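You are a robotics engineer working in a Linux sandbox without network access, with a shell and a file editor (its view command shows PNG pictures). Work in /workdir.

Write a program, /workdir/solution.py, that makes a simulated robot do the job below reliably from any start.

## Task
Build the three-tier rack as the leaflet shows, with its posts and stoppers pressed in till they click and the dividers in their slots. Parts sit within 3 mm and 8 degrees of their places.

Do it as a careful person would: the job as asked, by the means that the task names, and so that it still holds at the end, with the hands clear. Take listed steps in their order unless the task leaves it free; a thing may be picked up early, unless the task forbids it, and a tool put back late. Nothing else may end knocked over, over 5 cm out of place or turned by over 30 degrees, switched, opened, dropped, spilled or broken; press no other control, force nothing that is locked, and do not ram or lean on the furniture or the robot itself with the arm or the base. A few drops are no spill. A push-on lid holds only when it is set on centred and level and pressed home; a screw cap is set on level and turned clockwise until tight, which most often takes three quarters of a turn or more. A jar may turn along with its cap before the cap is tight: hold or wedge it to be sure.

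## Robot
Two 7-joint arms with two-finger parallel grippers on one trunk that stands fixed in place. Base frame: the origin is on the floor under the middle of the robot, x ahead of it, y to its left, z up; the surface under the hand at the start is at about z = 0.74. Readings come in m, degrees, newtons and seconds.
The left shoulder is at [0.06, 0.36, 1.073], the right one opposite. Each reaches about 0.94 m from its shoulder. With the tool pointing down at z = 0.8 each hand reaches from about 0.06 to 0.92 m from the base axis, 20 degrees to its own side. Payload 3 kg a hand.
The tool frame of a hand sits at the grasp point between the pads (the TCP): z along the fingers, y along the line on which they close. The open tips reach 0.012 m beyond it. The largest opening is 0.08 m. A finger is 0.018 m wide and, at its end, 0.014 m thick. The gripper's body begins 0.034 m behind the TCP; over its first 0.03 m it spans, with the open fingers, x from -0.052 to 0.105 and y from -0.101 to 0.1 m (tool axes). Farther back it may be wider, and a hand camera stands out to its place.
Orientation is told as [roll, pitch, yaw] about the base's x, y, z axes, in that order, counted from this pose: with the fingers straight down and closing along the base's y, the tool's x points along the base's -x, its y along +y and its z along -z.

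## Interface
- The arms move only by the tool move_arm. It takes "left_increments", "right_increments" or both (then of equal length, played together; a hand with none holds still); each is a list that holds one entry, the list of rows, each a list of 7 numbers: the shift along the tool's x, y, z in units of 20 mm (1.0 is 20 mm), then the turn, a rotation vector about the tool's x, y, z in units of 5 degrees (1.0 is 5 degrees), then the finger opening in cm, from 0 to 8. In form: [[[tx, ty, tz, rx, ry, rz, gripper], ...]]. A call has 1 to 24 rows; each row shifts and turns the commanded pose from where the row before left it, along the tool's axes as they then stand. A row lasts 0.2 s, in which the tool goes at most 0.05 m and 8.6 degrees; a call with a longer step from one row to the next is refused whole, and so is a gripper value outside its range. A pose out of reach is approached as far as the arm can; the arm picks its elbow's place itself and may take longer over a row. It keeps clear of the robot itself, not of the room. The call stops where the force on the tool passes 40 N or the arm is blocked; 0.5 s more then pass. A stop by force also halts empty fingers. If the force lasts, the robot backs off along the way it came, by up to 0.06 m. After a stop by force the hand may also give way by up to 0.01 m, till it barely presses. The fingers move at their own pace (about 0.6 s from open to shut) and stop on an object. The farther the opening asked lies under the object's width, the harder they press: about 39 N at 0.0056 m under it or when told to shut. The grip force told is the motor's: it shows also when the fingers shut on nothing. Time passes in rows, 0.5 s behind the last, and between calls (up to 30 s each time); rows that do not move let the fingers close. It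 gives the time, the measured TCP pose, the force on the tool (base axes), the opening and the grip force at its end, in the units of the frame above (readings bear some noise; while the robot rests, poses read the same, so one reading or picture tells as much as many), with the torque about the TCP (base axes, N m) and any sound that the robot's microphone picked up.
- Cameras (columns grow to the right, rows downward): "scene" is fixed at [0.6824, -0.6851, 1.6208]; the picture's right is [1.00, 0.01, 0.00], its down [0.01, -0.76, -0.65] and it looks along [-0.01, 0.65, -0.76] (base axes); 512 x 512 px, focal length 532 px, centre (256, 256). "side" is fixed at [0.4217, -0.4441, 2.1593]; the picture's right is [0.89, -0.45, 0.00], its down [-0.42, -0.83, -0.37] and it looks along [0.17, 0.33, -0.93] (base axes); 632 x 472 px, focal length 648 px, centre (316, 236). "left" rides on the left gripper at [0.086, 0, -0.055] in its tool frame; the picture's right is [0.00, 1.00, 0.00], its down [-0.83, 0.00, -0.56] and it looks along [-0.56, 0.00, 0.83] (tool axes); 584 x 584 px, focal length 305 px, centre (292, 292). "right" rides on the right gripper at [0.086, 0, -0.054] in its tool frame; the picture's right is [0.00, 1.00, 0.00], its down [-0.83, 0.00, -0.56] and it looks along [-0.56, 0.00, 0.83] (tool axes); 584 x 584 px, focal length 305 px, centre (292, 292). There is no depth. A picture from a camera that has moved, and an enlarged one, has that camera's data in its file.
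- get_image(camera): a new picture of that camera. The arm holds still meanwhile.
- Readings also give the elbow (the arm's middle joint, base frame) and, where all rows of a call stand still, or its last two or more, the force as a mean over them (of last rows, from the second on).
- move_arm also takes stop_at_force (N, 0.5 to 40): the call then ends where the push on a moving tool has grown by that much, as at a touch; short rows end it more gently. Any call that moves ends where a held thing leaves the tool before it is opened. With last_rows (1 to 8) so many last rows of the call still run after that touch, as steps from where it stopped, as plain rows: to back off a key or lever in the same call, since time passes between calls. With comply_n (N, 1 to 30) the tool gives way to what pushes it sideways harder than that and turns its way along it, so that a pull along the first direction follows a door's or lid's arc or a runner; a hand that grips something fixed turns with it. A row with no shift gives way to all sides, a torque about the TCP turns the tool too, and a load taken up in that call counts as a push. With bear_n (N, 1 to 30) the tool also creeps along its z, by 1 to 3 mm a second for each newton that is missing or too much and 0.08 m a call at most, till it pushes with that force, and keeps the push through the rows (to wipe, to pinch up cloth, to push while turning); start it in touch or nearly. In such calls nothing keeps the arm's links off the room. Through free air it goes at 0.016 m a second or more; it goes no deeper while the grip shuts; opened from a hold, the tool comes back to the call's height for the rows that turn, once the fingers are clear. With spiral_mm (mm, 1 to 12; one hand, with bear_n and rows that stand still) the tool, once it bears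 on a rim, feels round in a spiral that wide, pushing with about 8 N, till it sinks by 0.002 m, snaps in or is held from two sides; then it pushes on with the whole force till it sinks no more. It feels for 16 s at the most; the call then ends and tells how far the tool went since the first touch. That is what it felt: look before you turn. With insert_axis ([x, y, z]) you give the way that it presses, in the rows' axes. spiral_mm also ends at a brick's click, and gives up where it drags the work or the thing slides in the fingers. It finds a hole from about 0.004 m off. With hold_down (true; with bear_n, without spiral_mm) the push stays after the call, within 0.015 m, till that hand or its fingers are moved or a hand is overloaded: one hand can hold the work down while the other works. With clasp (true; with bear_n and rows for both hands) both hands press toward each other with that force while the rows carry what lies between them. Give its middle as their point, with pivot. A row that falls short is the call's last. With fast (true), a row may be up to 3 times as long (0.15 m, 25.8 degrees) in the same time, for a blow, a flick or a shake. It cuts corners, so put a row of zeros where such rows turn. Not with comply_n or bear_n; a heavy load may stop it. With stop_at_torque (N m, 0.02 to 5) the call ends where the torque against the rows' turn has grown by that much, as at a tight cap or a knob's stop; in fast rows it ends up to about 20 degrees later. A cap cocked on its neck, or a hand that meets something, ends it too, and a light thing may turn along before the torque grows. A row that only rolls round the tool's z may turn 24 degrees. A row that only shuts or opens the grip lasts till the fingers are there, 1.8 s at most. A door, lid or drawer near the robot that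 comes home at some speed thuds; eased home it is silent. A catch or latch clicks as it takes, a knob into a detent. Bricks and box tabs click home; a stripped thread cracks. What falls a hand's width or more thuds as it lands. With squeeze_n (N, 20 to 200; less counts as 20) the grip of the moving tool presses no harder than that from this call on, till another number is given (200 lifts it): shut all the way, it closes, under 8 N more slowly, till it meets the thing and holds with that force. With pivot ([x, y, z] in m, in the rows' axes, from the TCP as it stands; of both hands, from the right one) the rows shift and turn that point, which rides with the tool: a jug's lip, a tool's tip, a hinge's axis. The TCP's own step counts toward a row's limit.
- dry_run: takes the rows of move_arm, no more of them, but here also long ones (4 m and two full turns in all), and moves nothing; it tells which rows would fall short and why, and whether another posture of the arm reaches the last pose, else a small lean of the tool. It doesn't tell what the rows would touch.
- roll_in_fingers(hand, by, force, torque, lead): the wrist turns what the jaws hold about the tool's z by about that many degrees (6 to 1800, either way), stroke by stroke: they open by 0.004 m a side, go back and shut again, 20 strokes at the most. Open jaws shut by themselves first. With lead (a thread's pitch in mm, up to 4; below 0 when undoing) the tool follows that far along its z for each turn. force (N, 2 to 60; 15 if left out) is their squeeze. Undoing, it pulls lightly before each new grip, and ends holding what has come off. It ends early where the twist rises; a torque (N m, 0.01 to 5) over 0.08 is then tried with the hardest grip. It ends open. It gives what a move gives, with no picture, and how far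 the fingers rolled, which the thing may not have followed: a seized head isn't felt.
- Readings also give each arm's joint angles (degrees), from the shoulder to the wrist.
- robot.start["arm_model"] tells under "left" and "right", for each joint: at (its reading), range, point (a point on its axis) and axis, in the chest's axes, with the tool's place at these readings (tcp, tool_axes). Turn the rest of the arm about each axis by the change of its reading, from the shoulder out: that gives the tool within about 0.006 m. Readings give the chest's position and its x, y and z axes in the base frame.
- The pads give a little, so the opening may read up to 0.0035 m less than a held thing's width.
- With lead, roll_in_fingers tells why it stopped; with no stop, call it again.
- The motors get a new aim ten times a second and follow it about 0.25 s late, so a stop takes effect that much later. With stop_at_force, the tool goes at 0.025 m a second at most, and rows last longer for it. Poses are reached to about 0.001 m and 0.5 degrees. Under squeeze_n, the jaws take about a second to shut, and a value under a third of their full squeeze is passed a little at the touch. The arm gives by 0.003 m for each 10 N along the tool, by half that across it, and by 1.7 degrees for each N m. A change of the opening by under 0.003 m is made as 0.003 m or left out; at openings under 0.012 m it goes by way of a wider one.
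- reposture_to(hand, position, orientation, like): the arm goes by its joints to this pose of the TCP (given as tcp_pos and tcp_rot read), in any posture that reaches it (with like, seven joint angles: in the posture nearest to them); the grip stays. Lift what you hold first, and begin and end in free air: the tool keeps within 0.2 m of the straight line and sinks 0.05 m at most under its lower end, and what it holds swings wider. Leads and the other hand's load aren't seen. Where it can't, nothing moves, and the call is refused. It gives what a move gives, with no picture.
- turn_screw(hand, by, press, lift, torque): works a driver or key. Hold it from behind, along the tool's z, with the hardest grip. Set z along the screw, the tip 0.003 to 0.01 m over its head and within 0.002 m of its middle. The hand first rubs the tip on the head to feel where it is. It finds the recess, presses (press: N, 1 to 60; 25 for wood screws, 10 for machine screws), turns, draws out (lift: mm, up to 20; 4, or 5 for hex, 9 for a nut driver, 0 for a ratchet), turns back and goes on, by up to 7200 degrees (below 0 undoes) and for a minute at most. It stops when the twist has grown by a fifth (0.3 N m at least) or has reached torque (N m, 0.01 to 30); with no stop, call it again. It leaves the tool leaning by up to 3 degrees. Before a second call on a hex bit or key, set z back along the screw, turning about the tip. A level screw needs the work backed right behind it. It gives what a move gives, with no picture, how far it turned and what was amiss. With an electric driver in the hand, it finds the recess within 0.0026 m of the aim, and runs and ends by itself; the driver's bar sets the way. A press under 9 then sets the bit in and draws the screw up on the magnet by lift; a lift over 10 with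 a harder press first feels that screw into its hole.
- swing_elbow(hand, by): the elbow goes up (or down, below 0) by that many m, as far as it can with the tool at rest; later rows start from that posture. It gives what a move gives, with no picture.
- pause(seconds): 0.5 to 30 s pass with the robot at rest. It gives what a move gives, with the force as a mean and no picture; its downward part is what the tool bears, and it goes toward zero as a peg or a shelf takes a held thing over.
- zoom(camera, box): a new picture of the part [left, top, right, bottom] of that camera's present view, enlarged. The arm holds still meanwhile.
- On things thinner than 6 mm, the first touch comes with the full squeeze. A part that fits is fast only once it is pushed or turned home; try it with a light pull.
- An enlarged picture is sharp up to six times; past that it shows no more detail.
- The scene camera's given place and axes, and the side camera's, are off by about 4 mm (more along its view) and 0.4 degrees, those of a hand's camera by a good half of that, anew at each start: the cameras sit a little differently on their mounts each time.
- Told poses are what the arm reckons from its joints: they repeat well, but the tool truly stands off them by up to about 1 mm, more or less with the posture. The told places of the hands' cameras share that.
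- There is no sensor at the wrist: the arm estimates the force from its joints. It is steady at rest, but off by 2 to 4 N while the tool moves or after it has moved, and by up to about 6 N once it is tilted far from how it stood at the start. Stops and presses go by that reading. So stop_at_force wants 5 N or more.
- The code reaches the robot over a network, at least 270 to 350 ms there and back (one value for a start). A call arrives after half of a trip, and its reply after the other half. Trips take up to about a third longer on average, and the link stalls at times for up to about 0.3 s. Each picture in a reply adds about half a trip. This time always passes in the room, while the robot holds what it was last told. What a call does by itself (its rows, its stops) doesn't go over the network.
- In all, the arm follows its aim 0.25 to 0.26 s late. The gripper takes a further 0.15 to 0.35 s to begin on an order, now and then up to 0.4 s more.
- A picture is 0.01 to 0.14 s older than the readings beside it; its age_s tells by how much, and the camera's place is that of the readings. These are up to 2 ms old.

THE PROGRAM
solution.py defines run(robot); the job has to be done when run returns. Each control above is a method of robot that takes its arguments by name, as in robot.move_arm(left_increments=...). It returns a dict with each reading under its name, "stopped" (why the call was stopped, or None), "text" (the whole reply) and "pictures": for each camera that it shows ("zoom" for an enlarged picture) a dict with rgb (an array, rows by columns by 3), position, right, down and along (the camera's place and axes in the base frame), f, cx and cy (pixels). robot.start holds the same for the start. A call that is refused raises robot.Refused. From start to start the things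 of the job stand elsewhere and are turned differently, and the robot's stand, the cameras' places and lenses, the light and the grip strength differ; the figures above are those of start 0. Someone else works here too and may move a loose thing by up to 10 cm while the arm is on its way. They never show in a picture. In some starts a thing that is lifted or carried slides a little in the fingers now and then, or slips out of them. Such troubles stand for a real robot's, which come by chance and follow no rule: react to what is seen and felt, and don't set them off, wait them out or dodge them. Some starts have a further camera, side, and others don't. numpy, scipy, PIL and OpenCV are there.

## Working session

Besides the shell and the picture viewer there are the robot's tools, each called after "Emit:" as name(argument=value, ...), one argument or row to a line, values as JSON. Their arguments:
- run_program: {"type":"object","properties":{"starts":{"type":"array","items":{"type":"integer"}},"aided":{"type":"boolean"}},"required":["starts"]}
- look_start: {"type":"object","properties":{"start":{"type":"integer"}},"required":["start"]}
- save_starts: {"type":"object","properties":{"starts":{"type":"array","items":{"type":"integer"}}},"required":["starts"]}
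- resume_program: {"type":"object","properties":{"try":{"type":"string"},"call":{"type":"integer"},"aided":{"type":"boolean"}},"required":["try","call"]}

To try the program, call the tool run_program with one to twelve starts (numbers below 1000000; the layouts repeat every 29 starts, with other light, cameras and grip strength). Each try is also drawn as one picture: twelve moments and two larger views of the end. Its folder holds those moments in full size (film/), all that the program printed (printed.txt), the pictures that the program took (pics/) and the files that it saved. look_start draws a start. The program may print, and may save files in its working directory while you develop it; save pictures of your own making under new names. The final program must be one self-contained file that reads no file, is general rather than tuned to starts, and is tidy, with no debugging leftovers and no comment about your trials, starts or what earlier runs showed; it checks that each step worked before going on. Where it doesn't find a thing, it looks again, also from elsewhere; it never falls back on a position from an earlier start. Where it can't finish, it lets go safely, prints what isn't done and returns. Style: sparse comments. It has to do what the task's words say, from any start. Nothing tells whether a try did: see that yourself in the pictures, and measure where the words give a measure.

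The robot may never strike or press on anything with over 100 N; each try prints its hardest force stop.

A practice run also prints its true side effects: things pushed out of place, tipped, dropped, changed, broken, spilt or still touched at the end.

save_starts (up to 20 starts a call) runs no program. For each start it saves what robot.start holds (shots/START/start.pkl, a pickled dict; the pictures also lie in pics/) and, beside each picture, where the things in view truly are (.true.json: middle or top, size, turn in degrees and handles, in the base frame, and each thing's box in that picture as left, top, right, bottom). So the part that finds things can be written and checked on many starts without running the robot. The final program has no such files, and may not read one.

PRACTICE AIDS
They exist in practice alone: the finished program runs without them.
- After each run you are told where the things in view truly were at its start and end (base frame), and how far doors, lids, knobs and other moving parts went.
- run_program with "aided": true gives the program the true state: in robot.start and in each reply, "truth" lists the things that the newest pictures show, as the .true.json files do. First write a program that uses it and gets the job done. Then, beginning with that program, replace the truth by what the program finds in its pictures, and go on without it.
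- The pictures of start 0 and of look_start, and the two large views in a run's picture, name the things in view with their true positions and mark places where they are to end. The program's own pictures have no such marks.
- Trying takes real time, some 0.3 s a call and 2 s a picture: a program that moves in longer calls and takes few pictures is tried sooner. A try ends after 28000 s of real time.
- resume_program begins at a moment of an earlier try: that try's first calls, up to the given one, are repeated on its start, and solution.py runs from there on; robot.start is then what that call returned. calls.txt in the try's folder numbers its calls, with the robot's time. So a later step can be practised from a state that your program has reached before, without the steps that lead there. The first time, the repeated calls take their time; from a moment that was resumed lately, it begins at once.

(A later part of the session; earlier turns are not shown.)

```bash
cd /workdir; cat > tab.py <<'E'
import json,glob,pickle,sys
import numpy as np
for s in range(29):
    th={}
    for f in glob.glob(f'shots/{s}/pics/*.true.json'):
        for t in json.load(open(f))['things']:
            th[(t['name'],tuple(t['centre']))]=t
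    d=pickle.load(open(f'shots/{s}/start.pkl','rb'))
    print('START',s,list(d['pictures']),'L',d['left_tcp_pos'],d['left_tcp_rot'],'R',d['right_tcp_pos'],d['right_tcp_rot'],'chest',d['chest position'], 'f',d['pictures']['left']['f'],d['pictures']['right']['f'])
    print('   ',' | '.join(f"{k[0].split()[0]} {t['centre']} {t['yaw']}" for k,t in sorted(th.items()) if 'tray' in k[0]))
    print('    stop',' | '.join(f"{t['centre']} {t['yaw']} t{t['tilt']}" for k,t in sorted(th.items()) if 'stopper' in k[0]))
    P=np.array([t['centre'] for k,t in th.items() if 'post' in k[0]]);D=np.array([t['centre'] for k,t in th.items() if 'divider' in k[0]])
    print('    posts',len(P),P.mean(0).round(3),{t['yaw'] for k,t in th.items() if 'post' in k[0]},'div',len(D),D.mean(0).round(3),{t['yaw'] for k,t in th.items() if 'divider' in k[0]}, {k[0] for k in th if not any(w in k[0] for w in ('post','tray','divider','stopper'))})
E
python3 tab.py
```

```text
START 0 ['scene', 'right', 'left', 'side'] L [0.5563, 0.3371, 1.0778] [0.0, 0.0, 0.0] R [0.5095, -0.1381, 1.093] [0.0, 0.0, 0.0] chest [0.0002, 0.0001, 1.073] f 305.4 305.4
    lavender [0.77, 0.014, 0.769] -90.0 | pink [0.874, 0.336, 0.769] 172.0 | teal [0.815, -0.251, 0.769] -90.0
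    stop [0.581, -0.029, 0.76] -13.0 t90
    posts 8 [0.641 0.29  0.796] {-180.0} div 4 [ 0.653 -0.255  0.769] {-90.0} set()
START 1 ['scene', 'right', 'left', 'side'] L [0.5357, 0.1948, 1.1021] [0.0, 0.0, 0.0] R [0.5312, -0.1871, 1.0169] [0.0, 0.0, 0.0] chest [0.0001, -0.0, 1.0731] f 305.4 305.4
    lavender [0.839, -0.089, 0.769] -91.0 | pink [0.886, 0.22, 0.769] -76.0 | teal [0.88, -0.355, 0.769] -91.0
    stop [0.703, -0.208, 0.76] 41.0 t90
    posts 8 [0.716 0.19  0.796] {179.0} div 4 [ 0.716 -0.355  0.769] {-91.0} set()
START 2 ['scene', 'right', 'left', 'side'] L [0.5466, 0.2994, 1.0761] [0.0, 0.0, 0.0] R [0.5112, -0.1396, 0.9989] [0.0, 0.0, -0.1] chest [-0.0002, -0.0001, 1.073] f 305.4 305.4
    lavender [0.828, 0.001, 0.769] -58.0 | pink [0.883, 0.343, 0.769] 172.0 | teal [0.84, -0.265, 0.769] -90.0
    stop [0.754, 0.221, 0.76] 94.0 t90
    posts 8 [0.668 0.277 0.796] {180.0} div 4 [ 0.677 -0.268  0.769] {-90.0} set()
START 3 ['scene', 'right', 'left', 'side'] L [0.5631, 0.1134, 1.045] [0.0, -0.1, -0.1] R [0.4925, -0.2489, 1.0837] [0.0, 0.0, -0.1] chest [0.0001, -0.0001, 1.0729] f 305.4 305.4
    lavender [0.753, -0.122, 0.769] 81.0 | pink [0.769, 0.137, 0.769] -90.0 | teal [0.773, -0.393, 0.769] -90.0
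    stop [0.583, -0.006, 0.76] 146.0 t90
    posts 8 [0.603 0.15  0.796] {180.0} div 4 [ 0.609 -0.395  0.769] {-90.0} set()
START 4 ['scene', 'right', 'left', 'side'] L [0.5176, 0.2388, 1.0692] [0.0, 0.0, 0.0] R [0.6329, -0.2421, 1.0308] [0.0, 0.1, 0.0] chest [-0.0, 0.0, 1.0731] f 305.4 305.4
    lavender [0.734, -0.05, 0.769] -89.0 | pink [0.77, 0.215, 0.769] -89.0 | teal [0.853, -0.37, 0.769] -5.0
    stop [0.63, -0.196, 0.76] -64.0 t90
    posts 8 [0.604 0.226 0.796] {-179.0} div 4 [ 0.619 -0.319  0.769] {-89.0} set()
START 5 ['scene', 'right', 'left', 'side'] L [0.5737, 0.178, 1.0204] [0.0, -0.1, -0.2] R [0.5464, -0.2786, 1.0681] [0.0, 0.1, -0.1] chest [0.0002, 0.0, 1.073] f 305.4 305.4
    lavender [0.735, -0.071, 0.769] -90.0 | pink [0.775, 0.193, 0.769] -90.0 | teal [0.779, -0.337, 0.769] -90.0
    stop [0.618, -0.026, 0.76] 73.0 t90
    posts 8 [0.609 0.206 0.796] {180.0} div 4 [ 0.616 -0.339  0.769] {-90.0} set()
START 6 ['scene', 'right', 'left', 'side'] L [0.5712, 0.3366, 1.0384] [0.0, 0.0, 0.0] R [0.5467, -0.1596, 1.0977] [0.0, 0.0, 0.0] chest [0.0002, -0.0, 1.0731] f 305.4 305.4
    lavender [0.813, -0.065, 0.769] 89.0 | pink [0.777, 0.226, 0.769] -89.0 | teal [0.789, -0.304, 0.769] -89.0
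    stop [0.625, 0.041, 0.76] 76.0 t90
    posts 8 [0.611 0.236 0.796] {-179.0} div 4 [ 0.626 -0.309  0.769] {-89.0} set()
START 7 ['scene', 'right', 'left', 'side'] L [0.4936, 0.178, 1.0993] [0.1, -0.1, -0.2] R [0.6213, -0.294, 1.0608] [0.0, 0.0, 0.0] chest [0.0001, -0.0002, 1.0729] f 305.4 305.4
    lavender [0.746, -0.049, 0.769] -93.0 | pink [0.797, 0.214, 0.769] -93.0 | teal [0.778, -0.316, 0.769] -93.0
    stop [0.606, 0.104, 0.76] 27.0 t90
    posts 8 [0.632 0.235 0.796] {177.0} div 4 [ 0.615 -0.31   0.769] {-93.0} set()
START 8 ['scene', 'right', 'left', 'side'] L [0.5185, 0.2026, 1.0161] [0.0, 0.0, -0.1] R [0.5307, -0.222, 1.077] [0.0, 0.0, 0.0] chest [-0.0001, -0.0001, 1.0729] f 305.4 305.4
    lavender [0.785, -0.053, 0.769] -111.0 | pink [0.834, 0.299, 0.769] 12.0 | teal [0.79, -0.315, 0.769] -90.0
    stop [0.583, -0.194, 0.76] 86.0 t90
    posts 8 [0.617 0.227 0.796] {180.0} div 4 [ 0.627 -0.318  0.769] {-90.0} set()
START 9 ['scene', 'right', 'left', 'side'] L [0.4979, 0.3513, 1.0891] [0.0, 0.0, 0.0] R [0.5084, -0.1116, 1.0438] [0.0, 0.0, 0.0] chest [0.0002, 0.0, 1.073] f 305.4 305.4
    lavender [0.745, 0.001, 0.769] -176.0 | pink [0.782, 0.277, 0.769] -89.0 | teal [0.795, -0.253, 0.769] -89.0
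    stop [0.628, 0.147, 0.76] -151.0 t90
    posts 8 [0.616 0.288 0.796] {-179.0} div 4 [ 0.632 -0.258  0.769] {-89.0} set()
START 10 ['scene', 'right', 'left', 'side'] L [0.6158, 0.2544, 1.025] [0.0, 0.1, -0.1] R [0.5414, -0.2808, 1.0827] [0.0, 0.0, 0.0] chest [-0.0001, -0.0, 1.0729] f 305.4 305.4
    lavender [0.785, -0.059, 0.769] 78.0 | pink [0.8, 0.221, 0.769] -91.0 | teal [0.857, -0.376, 0.769] 179.0
    stop [0.566, -0.18, 0.76] 49.0 t90
    posts 8 [0.634 0.236 0.796] {179.0} div 4 [ 0.634 -0.309  0.769] {-91.0} set()
START 11 ['scene', 'right', 'left', 'side'] L [0.5362, 0.2321, 1.0986] [-0.1, 0.0, 0.3] R [0.5875, -0.204, 1.0541] [0.0, 0.0, 0.0] chest [-0.0002, 0.0, 1.0729] f 305.4 305.4
    lavender [0.783, -0.067, 0.769] -91.0 | pink [0.813, 0.199, 0.769] 90.0 | teal [0.822, -0.333, 0.769] -91.0
    stop [0.675, 0.069, 0.76] -178.0 t90
    posts 8 [0.662 0.213 0.796] {179.0} div 4 [ 0.659 -0.332  0.769] {-91.0} set()
START 12 ['scene', 'right', 'left', 'side'] L [0.5649, 0.238, 1.0583] [0.0, 0.0, 0.0] R [0.5397, -0.1941, 0.9955] [0.0, 0.0, 0.0] chest [0.0002, 0.0002, 1.0731] f 305.4 305.4
    lavender [0.773, -0.015, 0.769] -80.0 | pink [0.783, 0.265, 0.769] -90.0 | teal [0.814, -0.357, 0.769] -177.0
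    stop [0.539, 0.199, 0.751] 179.0 t90
    posts 8 [0.617 0.277 0.796] {180.0} div 4 [ 0.627 -0.268  0.769] {-90.0} set()
START 13 ['scene', 'right', 'left', 'side'] L [0.5384, 0.1139, 0.9937] [0.0, 0.0, 0.0] R [0.6011, -0.3015, 1.0211] [0.0, 0.0, -0.2] chest [-0.0, 0.0, 1.0732] f 305.4 305.4
    lavender [0.805, -0.123, 0.769] -92.0 | pink [0.788, 0.148, 0.769] -89.0 | teal [0.801, -0.381, 0.769] -89.0
    stop [0.61, 0.041, 0.76] -94.0 t90
    posts 8 [0.622 0.158 0.796] {-179.0} div 4 [ 0.638 -0.386  0.769] {-89.0} set()
START 14 ['scene', 'right', 'left', 'side'] L [0.4714, 0.2519, 1.0176] [0.0, 0.0, -0.1] R [0.6086, -0.1837, 1.0819] [0.0, 0.0, -0.1] chest [0.0003, -0.0002, 1.0728] f 305.4 305.4
    lavender [0.768, -0.006, 0.769] -88.0 | pink [0.802, 0.254, 0.769] 99.0 | teal [0.788, -0.307, 0.769] -91.0
    stop [0.634, -0.191, 0.76] -100.0 t90
    posts 8 [0.625 0.238 0.796] {179.0} div 4 [ 0.625 -0.307  0.769] {-91.0} set()
START 15 ['scene', 'right', 'left', 'side'] L [0.5235, 0.2491, 1.0939] [0.0, 0.0, -0.1] R [0.6499, -0.1984, 1.0037] [0.0, 0.0, 0.0] chest [0.0001, 0.0, 1.073] f 305.4 305.4
    lavender [0.742, -0.076, 0.769] -95.0 | pink [0.795, 0.204, 0.769] -91.0 | teal [0.798, -0.343, 0.769] -91.0
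    stop [0.854, -0.114, 0.76] -77.0 t90
    posts 8 [0.637 0.202 0.796] {179.0} div 4 [ 0.635 -0.342  0.769] {-91.0} set()
START 16 ['scene', 'right', 'left', 'side'] L [0.588, 0.2863, 1.0382] [0.0, 0.0, 0.0] R [0.6157, -0.2565, 0.9985] [0.0, 0.0, 0.0] chest [0.0001, -0.0, 1.0729] f 305.4 305.4
    lavender [0.747, -0.048, 0.769] -89.0 | pink [0.79, 0.228, 0.769] 89.0 | teal [0.801, -0.325, 0.769] 85.0
    stop [0.549, 0.038, 0.753] 155.0 t104
    posts 8 [0.616 0.228 0.796] {-179.0} div 4 [ 0.633 -0.317  0.769] {-89.0} set()
START 17 ['scene', 'right', 'left', 'side'] L [0.5006, 0.2524, 1.0859] [0.0, 0.0, 0.0] R [0.5143, -0.2105, 1.0269] [0.0, -0.1, 0.0] chest [-0.0002, -0.0, 1.073] f 305.4 305.4
    lavender [0.703, -0.024, 0.769] -92.0 | pink [0.85, 0.276, 0.769] 5.0 | teal [0.843, -0.383, 0.769] 15.0
    stop [0.859, 0.033, 0.76] 75.0 t90
    posts 8 [0.621 0.225 0.796] {-179.0} div 4 [ 0.637 -0.321  0.769] {-89.0} set()
START 18 ['scene', 'right', 'left', 'side'] L [0.6601, 0.2074, 1.0135] [0.0, 0.0, -0.1] R [0.5881, -0.2734, 1.0086] [0.0, 0.0, 0.0] chest [-0.0001, -0.0, 1.073] f 305.4 305.4
    lavender [0.813, -0.053, 0.769] 13.0 | pink [0.837, 0.183, 0.769] -91.0 | teal [0.837, -0.347, 0.769] -91.0
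    stop [0.581, -0.132, 0.75] -173.0 t72
    posts 8 [0.672 0.198 0.796] {179.0} div 4 [ 0.674 -0.348  0.769] {-91.0} set()
START 19 ['scene', 'right', 'left', 'side'] L [0.5879, 0.254, 1.06] [0.0, 0.0, 0.0] R [0.5231, -0.1804, 1.0977] [0.0, 0.0, 0.0] chest [0.0001, -0.0001, 1.0731] f 305.4 305.4
    lavender [0.74, 0.04, 0.769] -120.0 | pink [0.785, 0.326, 0.769] 80.0 | teal [0.79, -0.265, 0.769] -90.0
    stop [0.523, -0.097, 0.751] 178.0 t90
    posts 8 [0.617 0.277 0.796] {180.0} div 4 [ 0.627 -0.268  0.769] {-90.0} set()
START 20 ['scene', 'right', 'left', 'side'] L [0.4436, 0.3101, 1.1007] [0.0, 0.1, 0.0] R [0.4808, -0.0647, 1.0406] [0.0, 0.0, 0.0] chest [0.0, 0.0001, 1.073] f 305.4 305.4
    lavender [0.803, 0.065, 0.769] -89.0 | pink [0.898, 0.376, 0.769] 178.0 | teal [0.854, -0.199, 0.769] -89.0
    stop [0.649, 0.215, 0.76] -105.0 t90
    posts 8 [0.67  0.339 0.796] {-179.0} div 4 [ 0.691 -0.205  0.769] {-89.0} set()
START 21 ['scene', 'right', 'left', 'side'] L [0.6526, 0.2288, 1.0192] [0.0, 0.1, 0.1] R [0.5314, -0.2434, 1.049] [0.0, 0.1, 0.0] chest [0.0002, -0.0001, 1.0729] f 305.4 305.4
    lavender [0.876, -0.106, 0.769] 170.0 | pink [0.883, 0.215, 0.769] -90.0 | teal [0.928, -0.371, 0.769] -175.0
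    stop [0.735, 0.115, 0.76] -6.0 t90
    posts 8 [0.718 0.227 0.796] {180.0, -180.0} div 4 [ 0.727 -0.318  0.769] {-90.0} set()
START 22 ['scene', 'right', 'left', 'side'] L [0.5986, 0.2308, 1.0233] [0.1, 0.0, -0.1] R [0.4493, -0.2624, 1.0834] [0.0, 0.0, 0.0] chest [0.0001, 0.0002, 1.0729] f 305.4 305.4
    lavender [0.745, -0.15, 0.769] -90.0 | pink [0.783, 0.115, 0.769] -90.0 | teal [0.828, -0.475, 0.769] -172.0
    stop [0.894, -0.142, 0.75] -30.0 t72
    posts 8 [0.617 0.127 0.796] {180.0} div 4 [ 0.627 -0.418  0.769] {-90.0} set()
START 23 ['scene', 'right', 'left', 'side'] L [0.5693, 0.2905, 1.0587] [0.0, 0.0, 0.0] R [0.5749, -0.2188, 1.0173] [0.0, 0.0, 0.0] chest [0.0001, -0.0, 1.0725] f 305.4 305.4
    lavender [0.745, -0.05, 0.769] -90.0 | pink [0.783, 0.215, 0.769] -90.0 | teal [0.79, -0.315, 0.769] -90.0
    stop [0.562, 0.103, 0.76] 8.0 t90
    posts 8 [0.617 0.227 0.796] {180.0} div 4 [ 0.627 -0.318  0.769] {-90.0} set()
START 24 ['scene', 'right', 'left', 'side'] L [0.5163, 0.2592, 1.0909] [0.0, -0.1, 0.0] R [0.5253, -0.2272, 1.0473] [0.0, 0.0, 0.0] chest [-0.0001, 0.0, 1.0729] f 305.4 305.4
    lavender [0.732, -0.048, 0.769] -88.0 | pink [0.795, 0.267, 0.769] 177.0 | teal [0.785, -0.311, 0.769] -88.0
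    stop [0.544, -0.214, 0.76] -172.0 t90
    posts 8 [0.597 0.226 0.796] {-178.0} div 4 [ 0.622 -0.319  0.769] {-88.0} set()
START 25 ['scene', 'right', 'left', 'side'] L [0.5334, 0.2918, 1.0222] [-0.1, 0.0, 0.1] R [0.6012, -0.3165, 1.06] [0.0, 0.0, -0.1] chest [0.0, -0.0001, 1.0732] f 305.4 305.4
    lavender [0.734, -0.043, 0.769] -91.0 | pink [0.793, 0.291, 0.769] 1.0 | teal [0.774, -0.309, 0.769] -91.0
    stop [0.543, -0.189, 0.76] 75.0 t90
    posts 8 [0.611 0.236 0.796] {179.0} div 4 [ 0.612 -0.309  0.769] {-91.0} set()
START 26 ['scene', 'right', 'left', 'side'] L [0.6092, 0.2682, 1.0469] [0.1, -0.1, 0.1] R [0.5311, -0.1878, 1.0347] [0.0, 0.0, 0.0] chest [-0.0002, -0.0002, 1.0729] f 305.4 305.4
    lavender [0.748, -0.003, 0.769] 162.0 | pink [0.768, 0.274, 0.769] -90.0 | teal [0.776, -0.308, 0.769] 98.0
    stop [0.574, 0.04, 0.767] 126.0 t0
    posts 8 [0.602 0.287 0.796] {180.0} div 4 [ 0.61  -0.258  0.769] {-90.0} set()
START 27 ['scene', 'right', 'left', 'side'] L [0.5484, 0.3171, 1.0547] [0.0, 0.1, 0.0] R [0.5898, -0.1806, 1.0606] [0.0, 0.0, 0.0] chest [-0.0, -0.0002, 1.0728] f 305.4 305.4
    lavender [0.821, 0.002, 0.769] -18.0 | pink [0.842, 0.272, 0.769] -93.0 | teal [0.824, -0.258, 0.769] -93.0
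    stop [0.607, -0.094, 0.76] 97.0 t90
    posts 8 [0.677 0.292 0.796] {177.0} div 4 [ 0.662 -0.253  0.769] {-93.0} set()
START 28 ['scene', 'right', 'left', 'side'] L [0.3263, 0.6849, 1.0471] [0.1, 0.0, -0.1] R [0.5611, -0.1546, 1.0419] [0.0, -0.1, 0.0] chest [-0.0, -0.0, 1.073] f 305.4 305.4
    lavender [0.862, 0.063, 0.769] -39.0 | pink [0.883, 0.333, 0.769] -92.0 | teal [0.875, -0.197, 0.769] -92.0
    stop [0.683, 0.202, 0.76] -19.0 t90
    posts 8 [0.718 0.349 0.796] {178.0} div 4 [ 0.712 -0.196  0.769] {-92.0} set()
```

```bash
cd /workdir; cat > lib0.py <<'E'
import numpy as np, pickle
from scipy.spatial.transform import Rotation as Rot
from PIL import Image
R0=np.diag([-1.,1.,-1.])
def rpy(r,p,y): return Rot.from_euler('xyz',[r,p,y],degrees=True).as_matrix()@R0
class Arm:
    def __init__(s,robot,side,st): s.r=robot; s.side=side; s.take(st); s.g=8.0
    def take(s,o):
        s.o=o; s.p=np.array(o[s.side+'_tcp_pos']); s.R=rpy(*o[s.side+'_tcp_rot'])
    def rows(s,p,R,step=0.04,dstep=8.0,n=None):
        p=np.array(p,float)
        rv=Rot.from_matrix(s.R.T@R).as_rotvec()
        n=n or max(1,int(np.ceil(max(np.linalg.norm(p-s.p)/step,np.degrees(np.linalg.norm(rv))/dstep))))
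        out=[];Rc=s.R.copy();d=Rot.from_rotvec(rv/n).as_matrix()
        for i in range(n):
            out.append([*(Rc.T@(p-s.p)/n/0.02),*(np.degrees(rv)/n/5),s.g]); Rc=Rc@d
        return [[float(x) for x in r] for r in out]
    def go(s,p,R=None,g=None,step=0.04,**k):
        if g is not None: s.g=g
        rows=s.rows(p,s.R if R is None else R,step)
        for i in range(0,len(rows),24):
            o=s.r.move_arm(**{s.side+'_increments':[rows[i:i+24]]},**k)
            if o['stopped']: print('STOP',o['stopped']); break
        s.take(o); return o
E
cat > probe1.py <<'E'
def run(robot):
    st=robot.start
    L=Arm(robot,'left',st);R=Arm(robot,'right',st)
    print(st.get('truth'))
    o=R.go([0.70,-0.10,1.05],rpy(0,-25,0))
    print(o['text']); print(o.keys(), o['pictures'].keys())
    o=robot.get_image(camera='right'); print(o['text'],o.keys())
    for b in ([150,150,450,450],):
        o=robot.zoom(camera='right',box=b); print(o['text'], {k:(v if k!='rgb' else v.shape) for k,v in o['pictures']['zoom'].items()})
    o=R.go([0.80,-0.10,1.0],rpy(0,-30,0))
    o=robot.get_image(camera='right')
    o=R.go([0.72,-0.02,0.92],rpy(0,0,0))
    o=robot.get_image(camera='right')
    print(o.get('truth'))
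    o=R.go([0.60,-0.1,0.92],rpy(0,0,0))
    o=robot.get_image(camera='right')
    o=L.go([0.60,0.28,0.92],rpy(0,0,0))
    o=robot.get_image(camera='left')
E
cat lib0.py probe1.py > solution.py
```

```text
(no output)
```

Emit:
run_program(
  starts=[0],
  aided=true,
)

```text
start 0: the program ran to its end; ended at 12 s after 11 calls; force stops 0; side effects: none; picture: runs/003_start0/film.png
truly, at the start (base frame, m): lavender rack tray middle [0.77, 0.014, 0.769], turned -90.0 degrees; pink rack tray middle [0.874, 0.336, 0.769], turned 172.0 degrees; teal rack tray middle [0.815, -0.251, 0.769], turned -90.0 degrees; yellow divider middle [0.652, -0.177, 0.769], turned -90.0 degrees; yellow divider middle [0.652, -0.229, 0.769], turned -90.0 degrees; yellow divider middle [0.653, -0.281, 0.769], turned -90.0 degrees; yellow divider middle [0.653, -0.333, 0.769], turned -90.0 degrees; white rack post middle [0.613, 0.368, 0.796], turned -180.0 degrees; white rack post middle [0.614, 0.316, 0.796], turned -180.0 degrees; white rack post middle [0.614, 0.264, 0.796], turned -180.0 degrees; white rack post middle [0.614, 0.212, 0.796], turned -180.0 degrees; white rack post middle [0.668, 0.368, 0.796], turned -180.0 degrees; white rack post middle [0.669, 0.316, 0.796], turned -180.0 degrees; white rack post middle [0.669, 0.264, 0.796], turned -180.0 degrees; white rack post middle [0.669, 0.212, 0.796], turned -180.0 degrees; white corner stopper middle [0.581, -0.029, 0.76], turned -13.0 degrees
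truly, at the end (base frame, m): lavender rack tray middle [0.77, 0.014, 0.769], turned -90.0 degrees; pink rack tray middle [0.874, 0.336, 0.769], turned 172.0 degrees; teal rack tray middle [0.815, -0.251, 0.769], turned -90.0 degrees; yellow divider middle [0.652, -0.177, 0.769], turned -90.0 degrees; yellow divider middle [0.652, -0.229, 0.769], turned -90.0 degrees; yellow divider middle [0.653, -0.281, 0.769], turned -90.0 degrees; yellow divider middle [0.653, -0.333, 0.769], turned -90.0 degrees; white rack post middle [0.613, 0.368, 0.796], turned -180.0 degrees; white rack post middle [0.614, 0.316, 0.796], turned -180.0 degrees; white rack post middle [0.614, 0.264, 0.796], turned -180.0 degrees; white rack post middle [0.614, 0.212, 0.796], turned -180.0 degrees; white rack post middle [0.668, 0.368, 0.796], turned -180.0 degrees; white rack post middle [0.669, 0.316, 0.796], turned -180.0 degrees; white rack post middle [0.669, 0.264, 0.796], turned -180.0 degrees; white rack post middle [0.669, 0.212, 0.796], turned -180.0 degrees; white corner stopper middle [0.581, -0.029, 0.76], turned -13.0 degrees
, 'along': array([ 0.8589, -0.0014, -0.5122]), 'f': 594.6, 'cx': 276.4, 'cy': 276.4, 'age_s': 0.123, 'rgb': (584, 584, 3)}
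[{'name': 'lavender rack tray', 'centre': [0.77, 0.014, 0.769], 'size': [0.219, 0.159, 0.04], 'yaw': -90.0, 'tilt': 0, 'foot_top_z': [0.749, 0.789]}, {'name': 'pink rack tray', 'centre': [0.874, 0.336, 0.769], 'size': [0.219, 0.159, 0.04], 'yaw': 172.0, 'tilt': 0, 'foot_top_z': [0.749, 0.789]}, {'name': 'teal rack tray', 'centre': [0.815, -0.251, 0.769], 'size': [0.219, 0.159, 0.04], 'yaw': -90.0, 'tilt': 0, 'foot_top_z': [0.749, 0.789]}, {'name': 'yellow divider', 'centre': [0.652, -0.177, 0.769], 'size': [0.004, 0.119, 0.04], 'yaw': -90.0, 'tilt': 0, 'foot_top_z': [0.749, 0.789]}, {'name': 'yellow divider', 'centre': [0.652, -0.229, 0.769], 'size': [0.004, 0.119, 0.04], 'yaw': -90.0, 'tilt': 0, 'foot_top_z': [0.749, 0.789]}, {'name': 'yellow divider', 'centre': [0.653, -0.281, 0.769], 'size': [0.004, 0.119, 0.04], 'yaw': -90.0, 'tilt': 0, 'foot_top_z': [0.749, 0.789]}, {'name': 'yellow divider', 'centre': [0.653, -0.333, 0.769], 'size': [0.004, 0.119, 0.04], 'yaw': -90.0, 'tilt': 0, 'foot_top_z': [0.749, 0.789]}, {'name': 'white rack post', 'centre': [0.613, 0.368, 0.796], 'size': [0.018, 0.018, 0.091], 'yaw': -180.0, 'tilt': 0, 'foot_top_z': [0.751, 0.842]}, {'name': 'white rack post', 'centre': [0.614, 0.316, 0.796], 'size': [0.018, 0.018, 0.091], 'yaw': -180.0, 'tilt': 0, 'foot_top_z': [0.751, 0.842]}, {'name': 'white rack post', 'centre': [0.614, 0.264, 0.796], 'size': [0.018, 0.018, 0.091], 'yaw': -180.0, 'tilt': 0, 'foot_top_z': [0.751, 0.842]}, {'name': 'white rack post', 'centre': [0.614, 0.212, 0.796], 'size': [0.018, 0.018, 0.091], 'yaw': -180.0, 'tilt': 0, 'foot_top_z': [0.751, 0.842]}, {'name': 'white rack post', 'centre': [0.668, 0.368, 0.796], 'size': [0.018, 0.018, 0.091], 'yaw': -180.0, 'tilt': 0, 'foot_top_z': [0.751, 0.842]}, {'name': 'white rack post',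 'centre': [0.669, 0.316, 0.796], 'size': [0.018, 0.018, 0.091], 'yaw': -180.0, 'tilt': 0, 'foot_top_z': [0.751, 0.842]}, {'name': 'white rack post', 'centre': [0.669, 0.264, 0.796], 'size': [0.018, 0.018, 0.091], 'yaw': -180.0, 'tilt': 0, 'foot_top_z': [0.751, 0.842]}, {'name': 'white rack post', 'centre': [0.669, 0.212, 0.796], 'size': [0.018, 0.018, 0.091], 'yaw': -180.0, 'tilt': 0, 'foot_top_z': [0.751, 0.842]}, {'name': 'white corner stopper', 'centre': [0.581, -0.029, 0.76], 'size': [0.022, 0.022, 0.033], 'yaw': -13.0, 'tilt': 90, 'foot_top_z': [0.747, 0.773]}]
```

```bash
cd /workdir; ls -R runs/003_start0; cat runs/003_start0/calls.txt; tail -n +2 runs/003_start0/printed.txt | cut -c1-600
```

```text
runs/003_start0:
calls.txt
film
film.png
pics
printed.txt
solution.py

runs/003_start0/film:
00_0s.png
01_0s.png
02_0s.png
03_6s.png
04_6s.png
05_6s.png
06_6s.png
07_6s.png
08_6s.png
09_12s.png
10_12s.png
11_12s.png

runs/003_start0/pics:
000_left.json
000_left.png
000_right.json
000_right.png
000_scene.json
000_scene.png
000_side.json
000_side.png
002_right.json
002_right.png
003_zoom.json
003_zoom.png
005_right.json
005_right.png
008_right.json
008_right.png
010_right.json
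010_right.png
012_left.json
012_left.png
1 1.9 s move_arm
2 2.1 s get_image
3 2.6 s zoom
4 4.2 s move_arm
5 4.5 s get_image
6 6.4 s move_arm
7 6.8 s get_image
8 8.7 s move_arm
9 9.1 s get_image
10 11.1 s move_arm
11 11.4 s get_image
t: 1.9
left_tcp_pos: [0.5564, 0.3372, 1.0778]
left_tcp_rot: [0.0, 0.0, 0.1]
left_force: [0.2, 0.1, -0.5]
left_wrist_torque: [0.07, 0.04, 0.02]
left_grip_width: 0.08
left_grasp_force: 0.1
left_joint angles: [3.6, -8.9, -0.9, 127.7, -0.1, 61.2, 2.8]
left_elbow: [0.093, 0.359, 1.398]
right_tcp_pos: [0.7001, -0.1002, 1.0499]
right_tcp_rot: [0.1, -24.7, -0.1]
right_force: [-1.8, 2.0, -0.7]
right_wrist_torque: [-0.3, -0.25, 0.06]
right_grip_width: 0.08
right_grasp_force: 0.1
right_joint angles: [19.8, 16.1, 3.5, 107.9, -18.5, 34.5, 36.5]
right_elbow: [0.2149, -0.2989, 1.354]
right joints allow a turn about the tool's z of: [90.0, -260.0]
chest position: [0.0003, 0.0001, 1.073]
chest axes: [[1.0, 0.0001, 0.0], [-0.0001, 1.0, 0.0001], [0.0, -0.0001, 1.0]]
dict_keys(['stopped', 'text', 't', 'left_tcp_pos', 'left_tcp_rot', 'left_force', 'left_wrist_torque', 'left_grip_width', 'left_grasp_force', 'left_joint angles', 'left_elbow', 'right_tcp_pos', 'right_tcp_rot', 'right_force', 'right_wrist_torque', 'right_grip_width', 'right_grasp_force', 'right_joint angles', 'right_elbow', "right joints allow a turn about the tool's z of", 'chest position', 'chest axes', 'truth', 'pictures']) dict_keys([])
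taken dict_keys(['stopped', 'text', 'taken', 'truth', 'pictures'])
1.95 times; it has an f, cx and cy of its own {'position': array([ 0.5987, -0.1003,  1.0632]), 'right': array([0.0023, 1.    , 0.0011]), 'down': array([ 0.5122, -0.0021,  0.8589]), 'along': array([ 0.8589, -0.0014, -0.5122]), 'f': 594.6, 'cx': 276.4, 'cy': 276.4, 'age_s': 0.123, 'rgb': (584, 584, 3)}
[{'name': 'lavender rack tray', 'centre': [0.77, 0.014, 0.769], 'size': [0.219, 0.159, 0.04], 'yaw': -90.0, 'tilt': 0, 'foot_top_z': [0.749, 0.789]}, {'name': 'pink rack tray', 'centre': [0.874, 0.336, 0.769], 'size': [0.219, 0.159, 0.04], 'yaw': 172.0, 'tilt': 0, 'foot_top_z': [0.749, 0.789]}, {'name': 'teal rack tray', 'centre': [0.815, -0.251, 0.769], 'size': [0.219, 0.159, 0.04], 'yaw': -90.0, 'tilt': 0, 'foot_top_z': [0.749, 0.789]}, {'name': 'yellow divider', 'centre': [0.652, -0.177, 0.769], 'size': [0.004, 0.119, 0.04], 'yaw': -90.0, 'tilt': 0, 'foot_top_z': [0.749, 0.789]}, {'name': '
```

View /workdir/runs/003_start0/film.png

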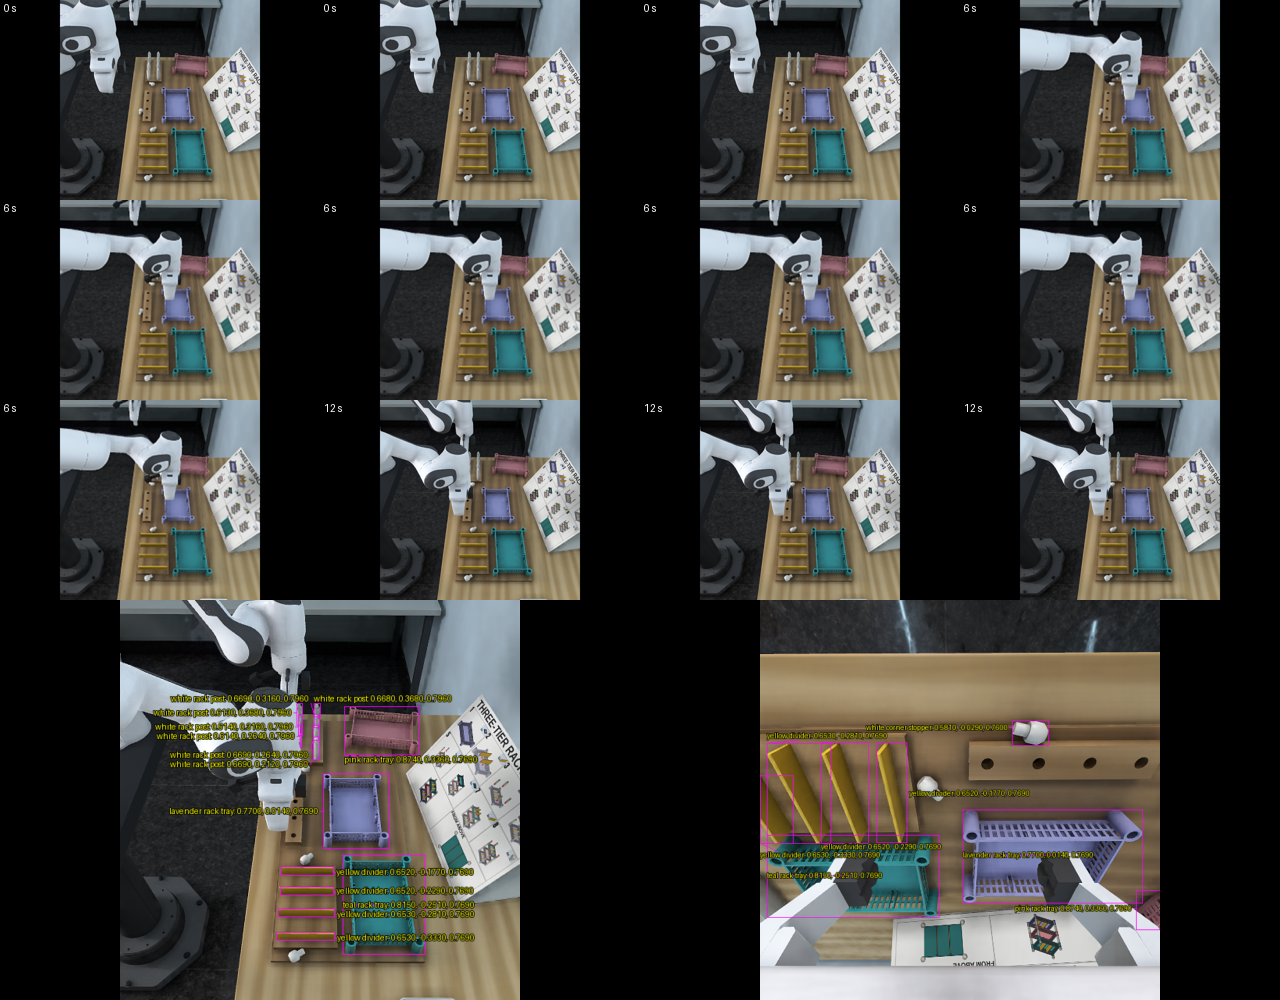

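```bash
cd /workdir; cat > mont.py <<'E'
import sys
from PIL import Image
# mont.py out cols scale [r] files...
out,cols,sc=sys.argv[1],int(sys.argv[2]),float(sys.argv[3]); fs=sys.argv[4:]
rot=False
if fs[0]=='r': rot=True; fs=fs[1:]
from PIL import ImageDraw
ims=[Image.open(f).convert('RGB') for f in fs]
w=int(max(i.size[0] for i in ims)*sc);h=int(max(i.size[1] for i in ims)*sc)
W=Image.new('RGB',(w*cols,h*((len(ims)+cols-1)//cols)))
for k,i in enumerate(ims):
    if rot: i=i.rotate(180)
    i=i.resize((int(i.size[0]*sc),int(i.size[1]*sc)),Image.LANCZOS)
    ImageDraw.Draw(i).text((3,3),fs[k].split('/')[-1],fill=(255,255,0))
    W.paste(i,((k%cols)*w,(k//cols)*h))
W.save(out)
E
P=runs/003_start0/pics; python3 mont.py pics/a.png 2 1.6 r $P/003_zoom.png $P/005_right.png; python3 mont.py pics/b.png 3 1.15 r $P/008_right.png $P/010_right.png $P/012_left.png
```

```text
(no output)
```

View /workdir/pics/a.png

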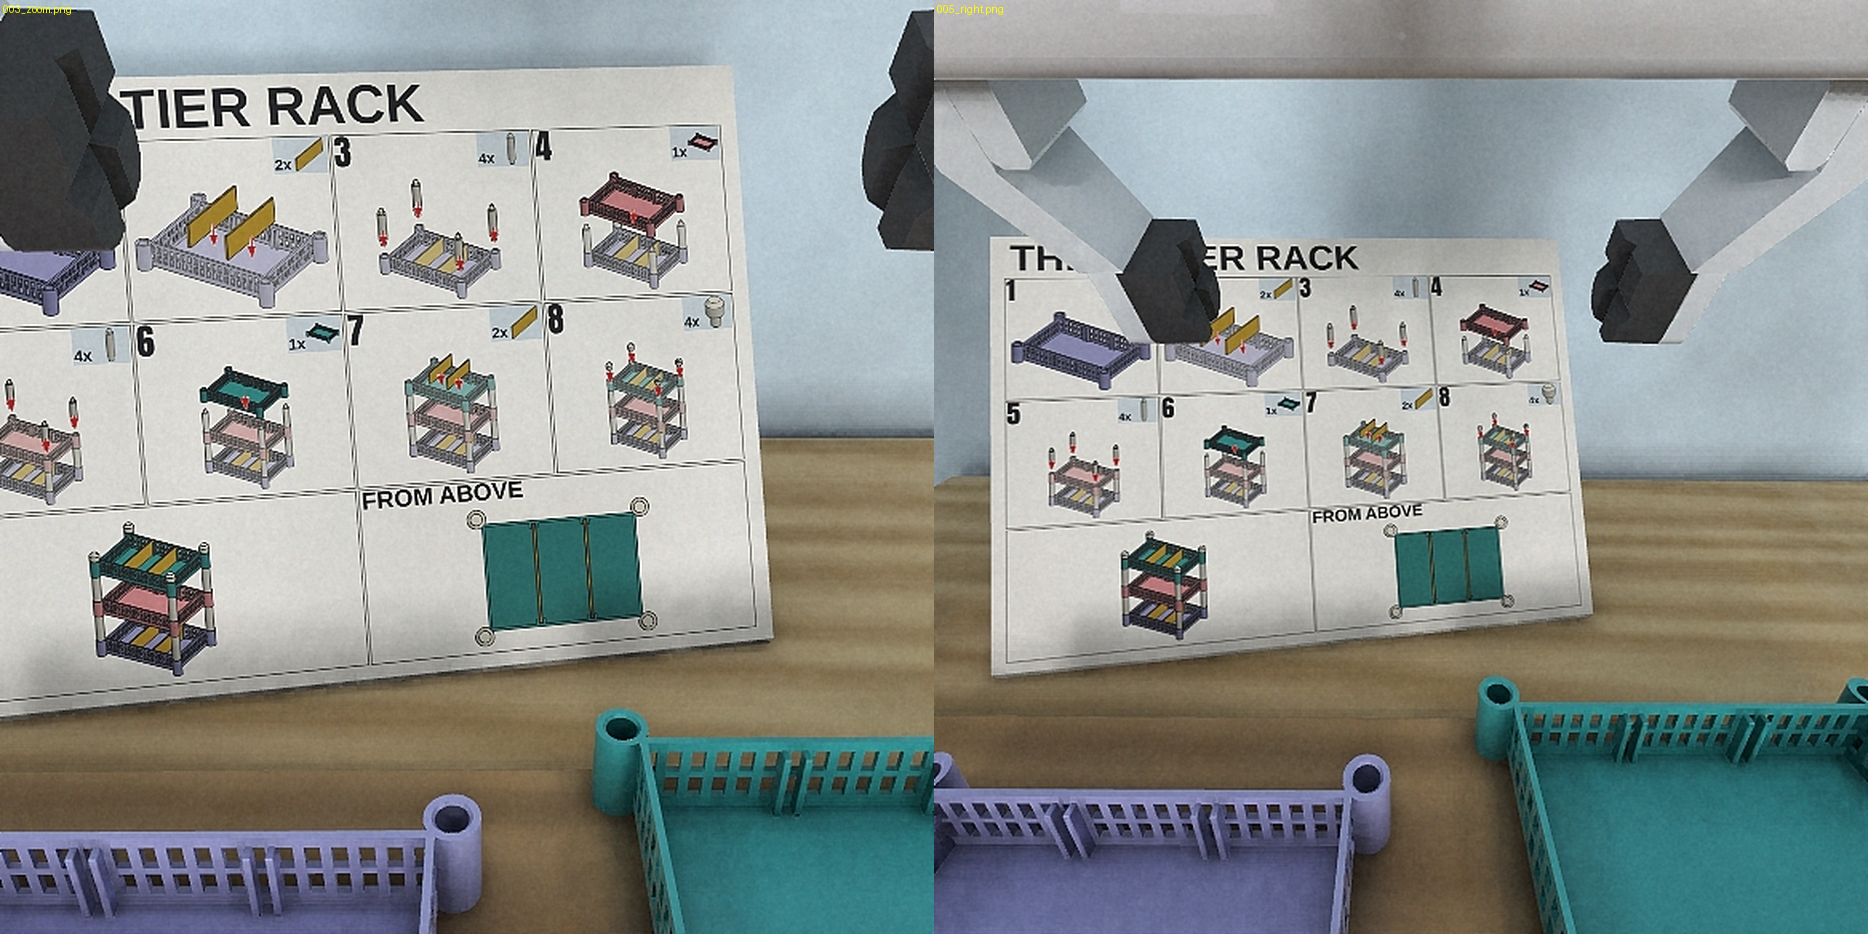

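View /workdir/pics/b.png

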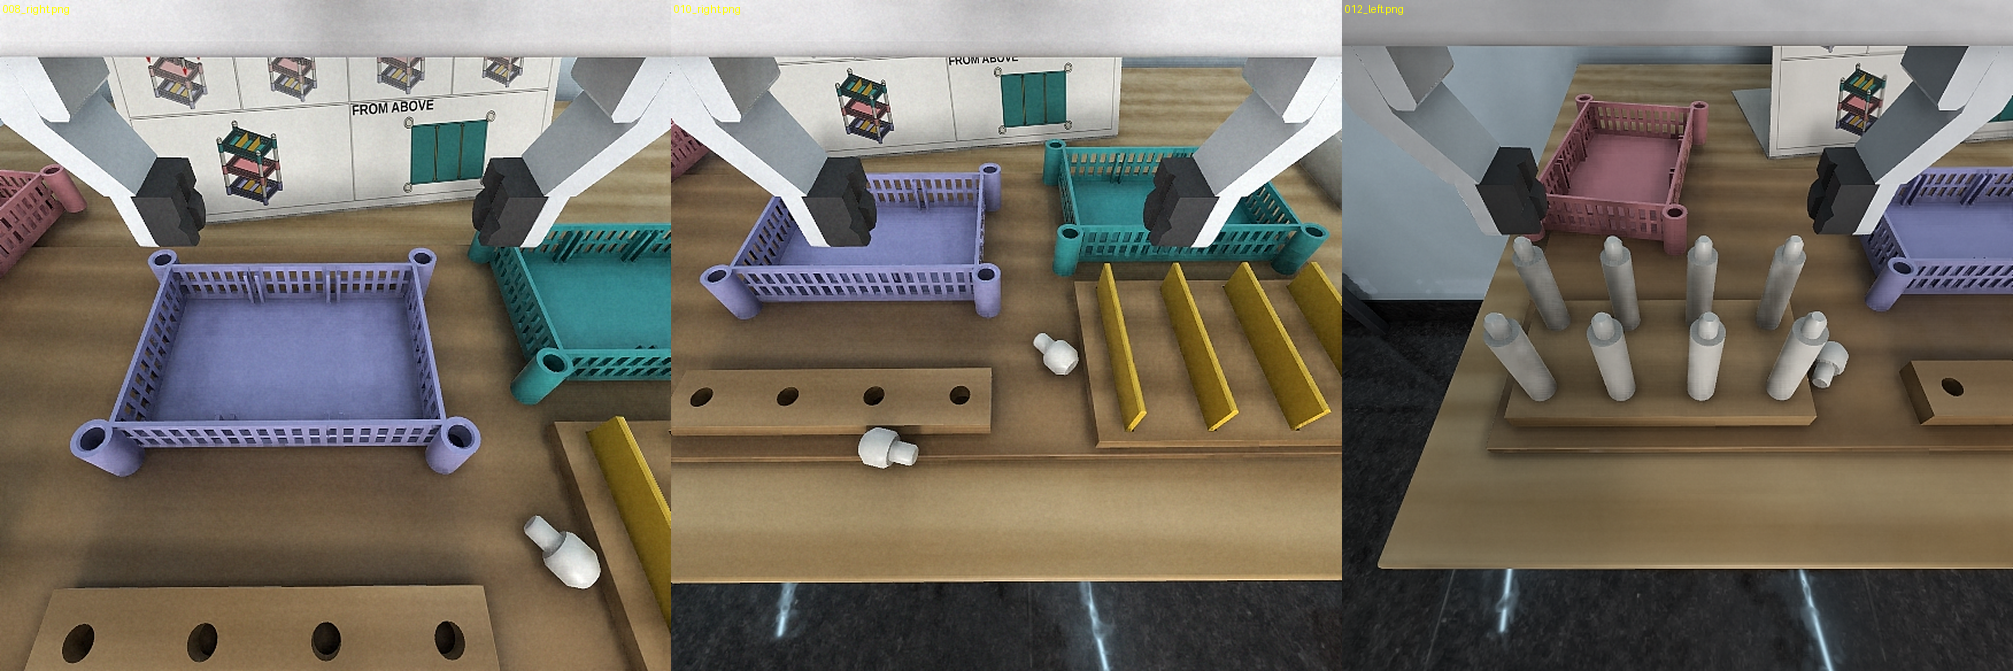

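```bash
cd /workdir; cat > probe2.py <<'E'
def proj(pic,P):
    d=np.array(P)-pic['position']; z=d@pic['along']
    return pic['cx']+pic['f']*(d@pic['right'])/z, pic['cy']+pic['f']*(d@pic['down'])/z
def run(robot):
    import time
    st=robot.start
    L=Arm(robot,'left',st);R=Arm(robot,'right',st)
    def shot(A,*pts,half=50):
        robot.pause(seconds=0.5)
        pic=robot.get_image(camera=A.side)['pictures'][A.side]
        for P in pts:
            u,v=proj(pic,P)
            u=min(max(u,half),584-half);v=min(max(v,half),584-half)
            robot.zoom(camera=A.side,box=[int(u-half),int(v-half),int(u+half),int(v+half)])
    t0=time.time()
    # camera straight down over lavender tray
    R.go([0.70,-0.05,0.93],rpy(0,34,0)); shot(R,[0.676,-0.149,0.789],[0.685,-0.08,0.789],[0.805,-0.08,0.789])
    print(time.time()-t0)
    R.go([0.72,-0.05,0.90],rpy(0,0,0)); shot(R,[0.676,-0.149,0.775],[0.805,-0.08,0.77])
    R.go([0.60,-0.05,0.90],rpy(0,0,0)); shot(R,[0.676,-0.149,0.775],[0.61,-0.05,0.76],half=70)
    R.go([0.64,-0.318,0.88],rpy(0,0,0)); shot(R,[0.57,-0.292,0.77],[0.685,-0.292,0.77])
    R.go([0.60,-0.25,0.88],rpy(0,0,-80)); shot(R,[0.627,-0.24,0.77],half=150)
    R.go([0.55,-0.3,1.0],rpy(0,0,0))
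    L.go([0.55,0.2,0.95],rpy(0,0,0))
    L.go([0.55,0.2,0.86],rpy(0,-20,0)); shot(L,[0.59,0.2,0.83],[0.59,0.2,0.77],[0.562,0.103,0.76])
    L.go([0.55,0.2,0.95],rpy(0,0,0))
    L.go([0.55,0.10,0.92],rpy(0,0,0))
    L.go([0.55,0.09,0.84],rpy(0,0,0)); shot(L,[0.562,0.103,0.76])
    L.go([0.55,0.09,0.92],rpy(0,0,0))
    L.go([0.56,0.09,0.86],rpy(0,0,80));shot(L,[0.562,0.103,0.76])
    print(time.time()-t0)
E
cat lib0.py probe2.py > solution.py
```

```text
(no output)
```

Emit:
run_program(
  starts=[23],
)

```text
start 23: the program ran to its end; ended at 50 s after 44 calls; force stops 0; side effects: none; picture: runs/004_start23/film.png
truly, at the start (base frame, m): lavender rack tray middle [0.745, -0.05, 0.769], turned -90.0 degrees; pink rack tray middle [0.783, 0.215, 0.769], turned -90.0 degrees; teal rack tray middle [0.79, -0.315, 0.769], turned -90.0 degrees; yellow divider middle [0.627, -0.24, 0.769], turned -90.0 degrees; yellow divider middle [0.627, -0.292, 0.769], turned -90.0 degrees; yellow divider middle [0.627, -0.344, 0.769], turned -90.0 degrees; yellow divider middle [0.627, -0.396, 0.769], turned -90.0 degrees; white rack post middle [0.59, 0.305, 0.796], turned 180.0 degrees; white rack post middle [0.59, 0.253, 0.796], turned 180.0 degrees; white rack post middle [0.59, 0.201, 0.796], turned 180.0 degrees; white rack post middle [0.59, 0.149, 0.796], turned 180.0 degrees; white rack post middle [0.645, 0.305, 0.796], turned 180.0 degrees; white rack post middle [0.645, 0.253, 0.796], turned 180.0 degrees; white rack post middle [0.645, 0.201, 0.796], turned 180.0 degrees; white rack post middle [0.645, 0.149, 0.796], turned 180.0 degrees; white corner stopper middle [0.562, 0.103, 0.76], turned 8.0 degrees
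truly, at the end (base frame, m): lavender rack tray middle [0.745, -0.05, 0.769], turned -90.0 degrees; pink rack tray middle [0.783, 0.215, 0.769], turned -90.0 degrees; teal rack tray middle [0.79, -0.315, 0.769], turned -90.0 degrees; yellow divider middle [0.627, -0.24, 0.769], turned -90.0 degrees; yellow divider middle [0.627, -0.292, 0.769], turned -90.0 degrees; yellow divider middle [0.627, -0.344, 0.769], turned -90.0 degrees; yellow divider middle [0.627, -0.396, 0.769], turned -90.0 degrees; white rack post middle [0.59, 0.305, 0.796], turned 180.0 degrees; white rack post middle [0.59, 0.253, 0.796], turned 180.0 degrees; white rack post middle [0.59, 0.201, 0.796], turned 180.0 degrees; white rack post middle [0.59, 0.149, 0.796], turned 180.0 degrees; white rack post middle [0.645, 0.305, 0.796], turned 180.0 degrees; white rack post middle [0.645, 0.253, 0.796], turned 180.0 degrees; white rack post middle [0.645, 0.201, 0.796], turned 180.0 degrees; white rack post middle [0.645, 0.149, 0.796], turned 180.0 degrees; white corner stopper middle [0.562, 0.103, 0.76], turned 8.0 degrees
6.341590881347656
48.733978033065796
```

```bash
cd /workdir; ls runs/*_start23/pics | grep png | tr '\n' ' '
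```

```text
000_left.png 000_right.png 000_scene.png 000_side.png 003_right.png 004_zoom.png 005_zoom.png 007_zoom.png 010_right.png 011_zoom.png 012_zoom.png 016_right.png 017_zoom.png 018_zoom.png 022_right.png 023_zoom.png 024_zoom.png 028_right.png 029_zoom.png 035_left.png 036_zoom.png 038_zoom.png 039_zoom.png 045_left.png 046_zoom.png 051_left.png 052_zoom.png 
```

```bash
cd /workdir; P=runs/004_start23/pics; python3 mont.py pics/a.png 3 1.0 r $P/003_right.png $P/004_zoom.png $P/005_zoom.png $P/010_right.png $P/011_zoom.png $P/012_zoom.png $P/022_right.png $P/023_zoom.png $P/028_right.png;  python3 mont.py pics/b.png 3 1.0 r $P/035_left.png $P/036_zoom.png $P/038_zoom.png $P/039_zoom.png $P/045_left.png $P/046_zoom.png $P/051_left.png $P/052_zoom.png $P/018_zoom.png
```

```text
(no output)
```

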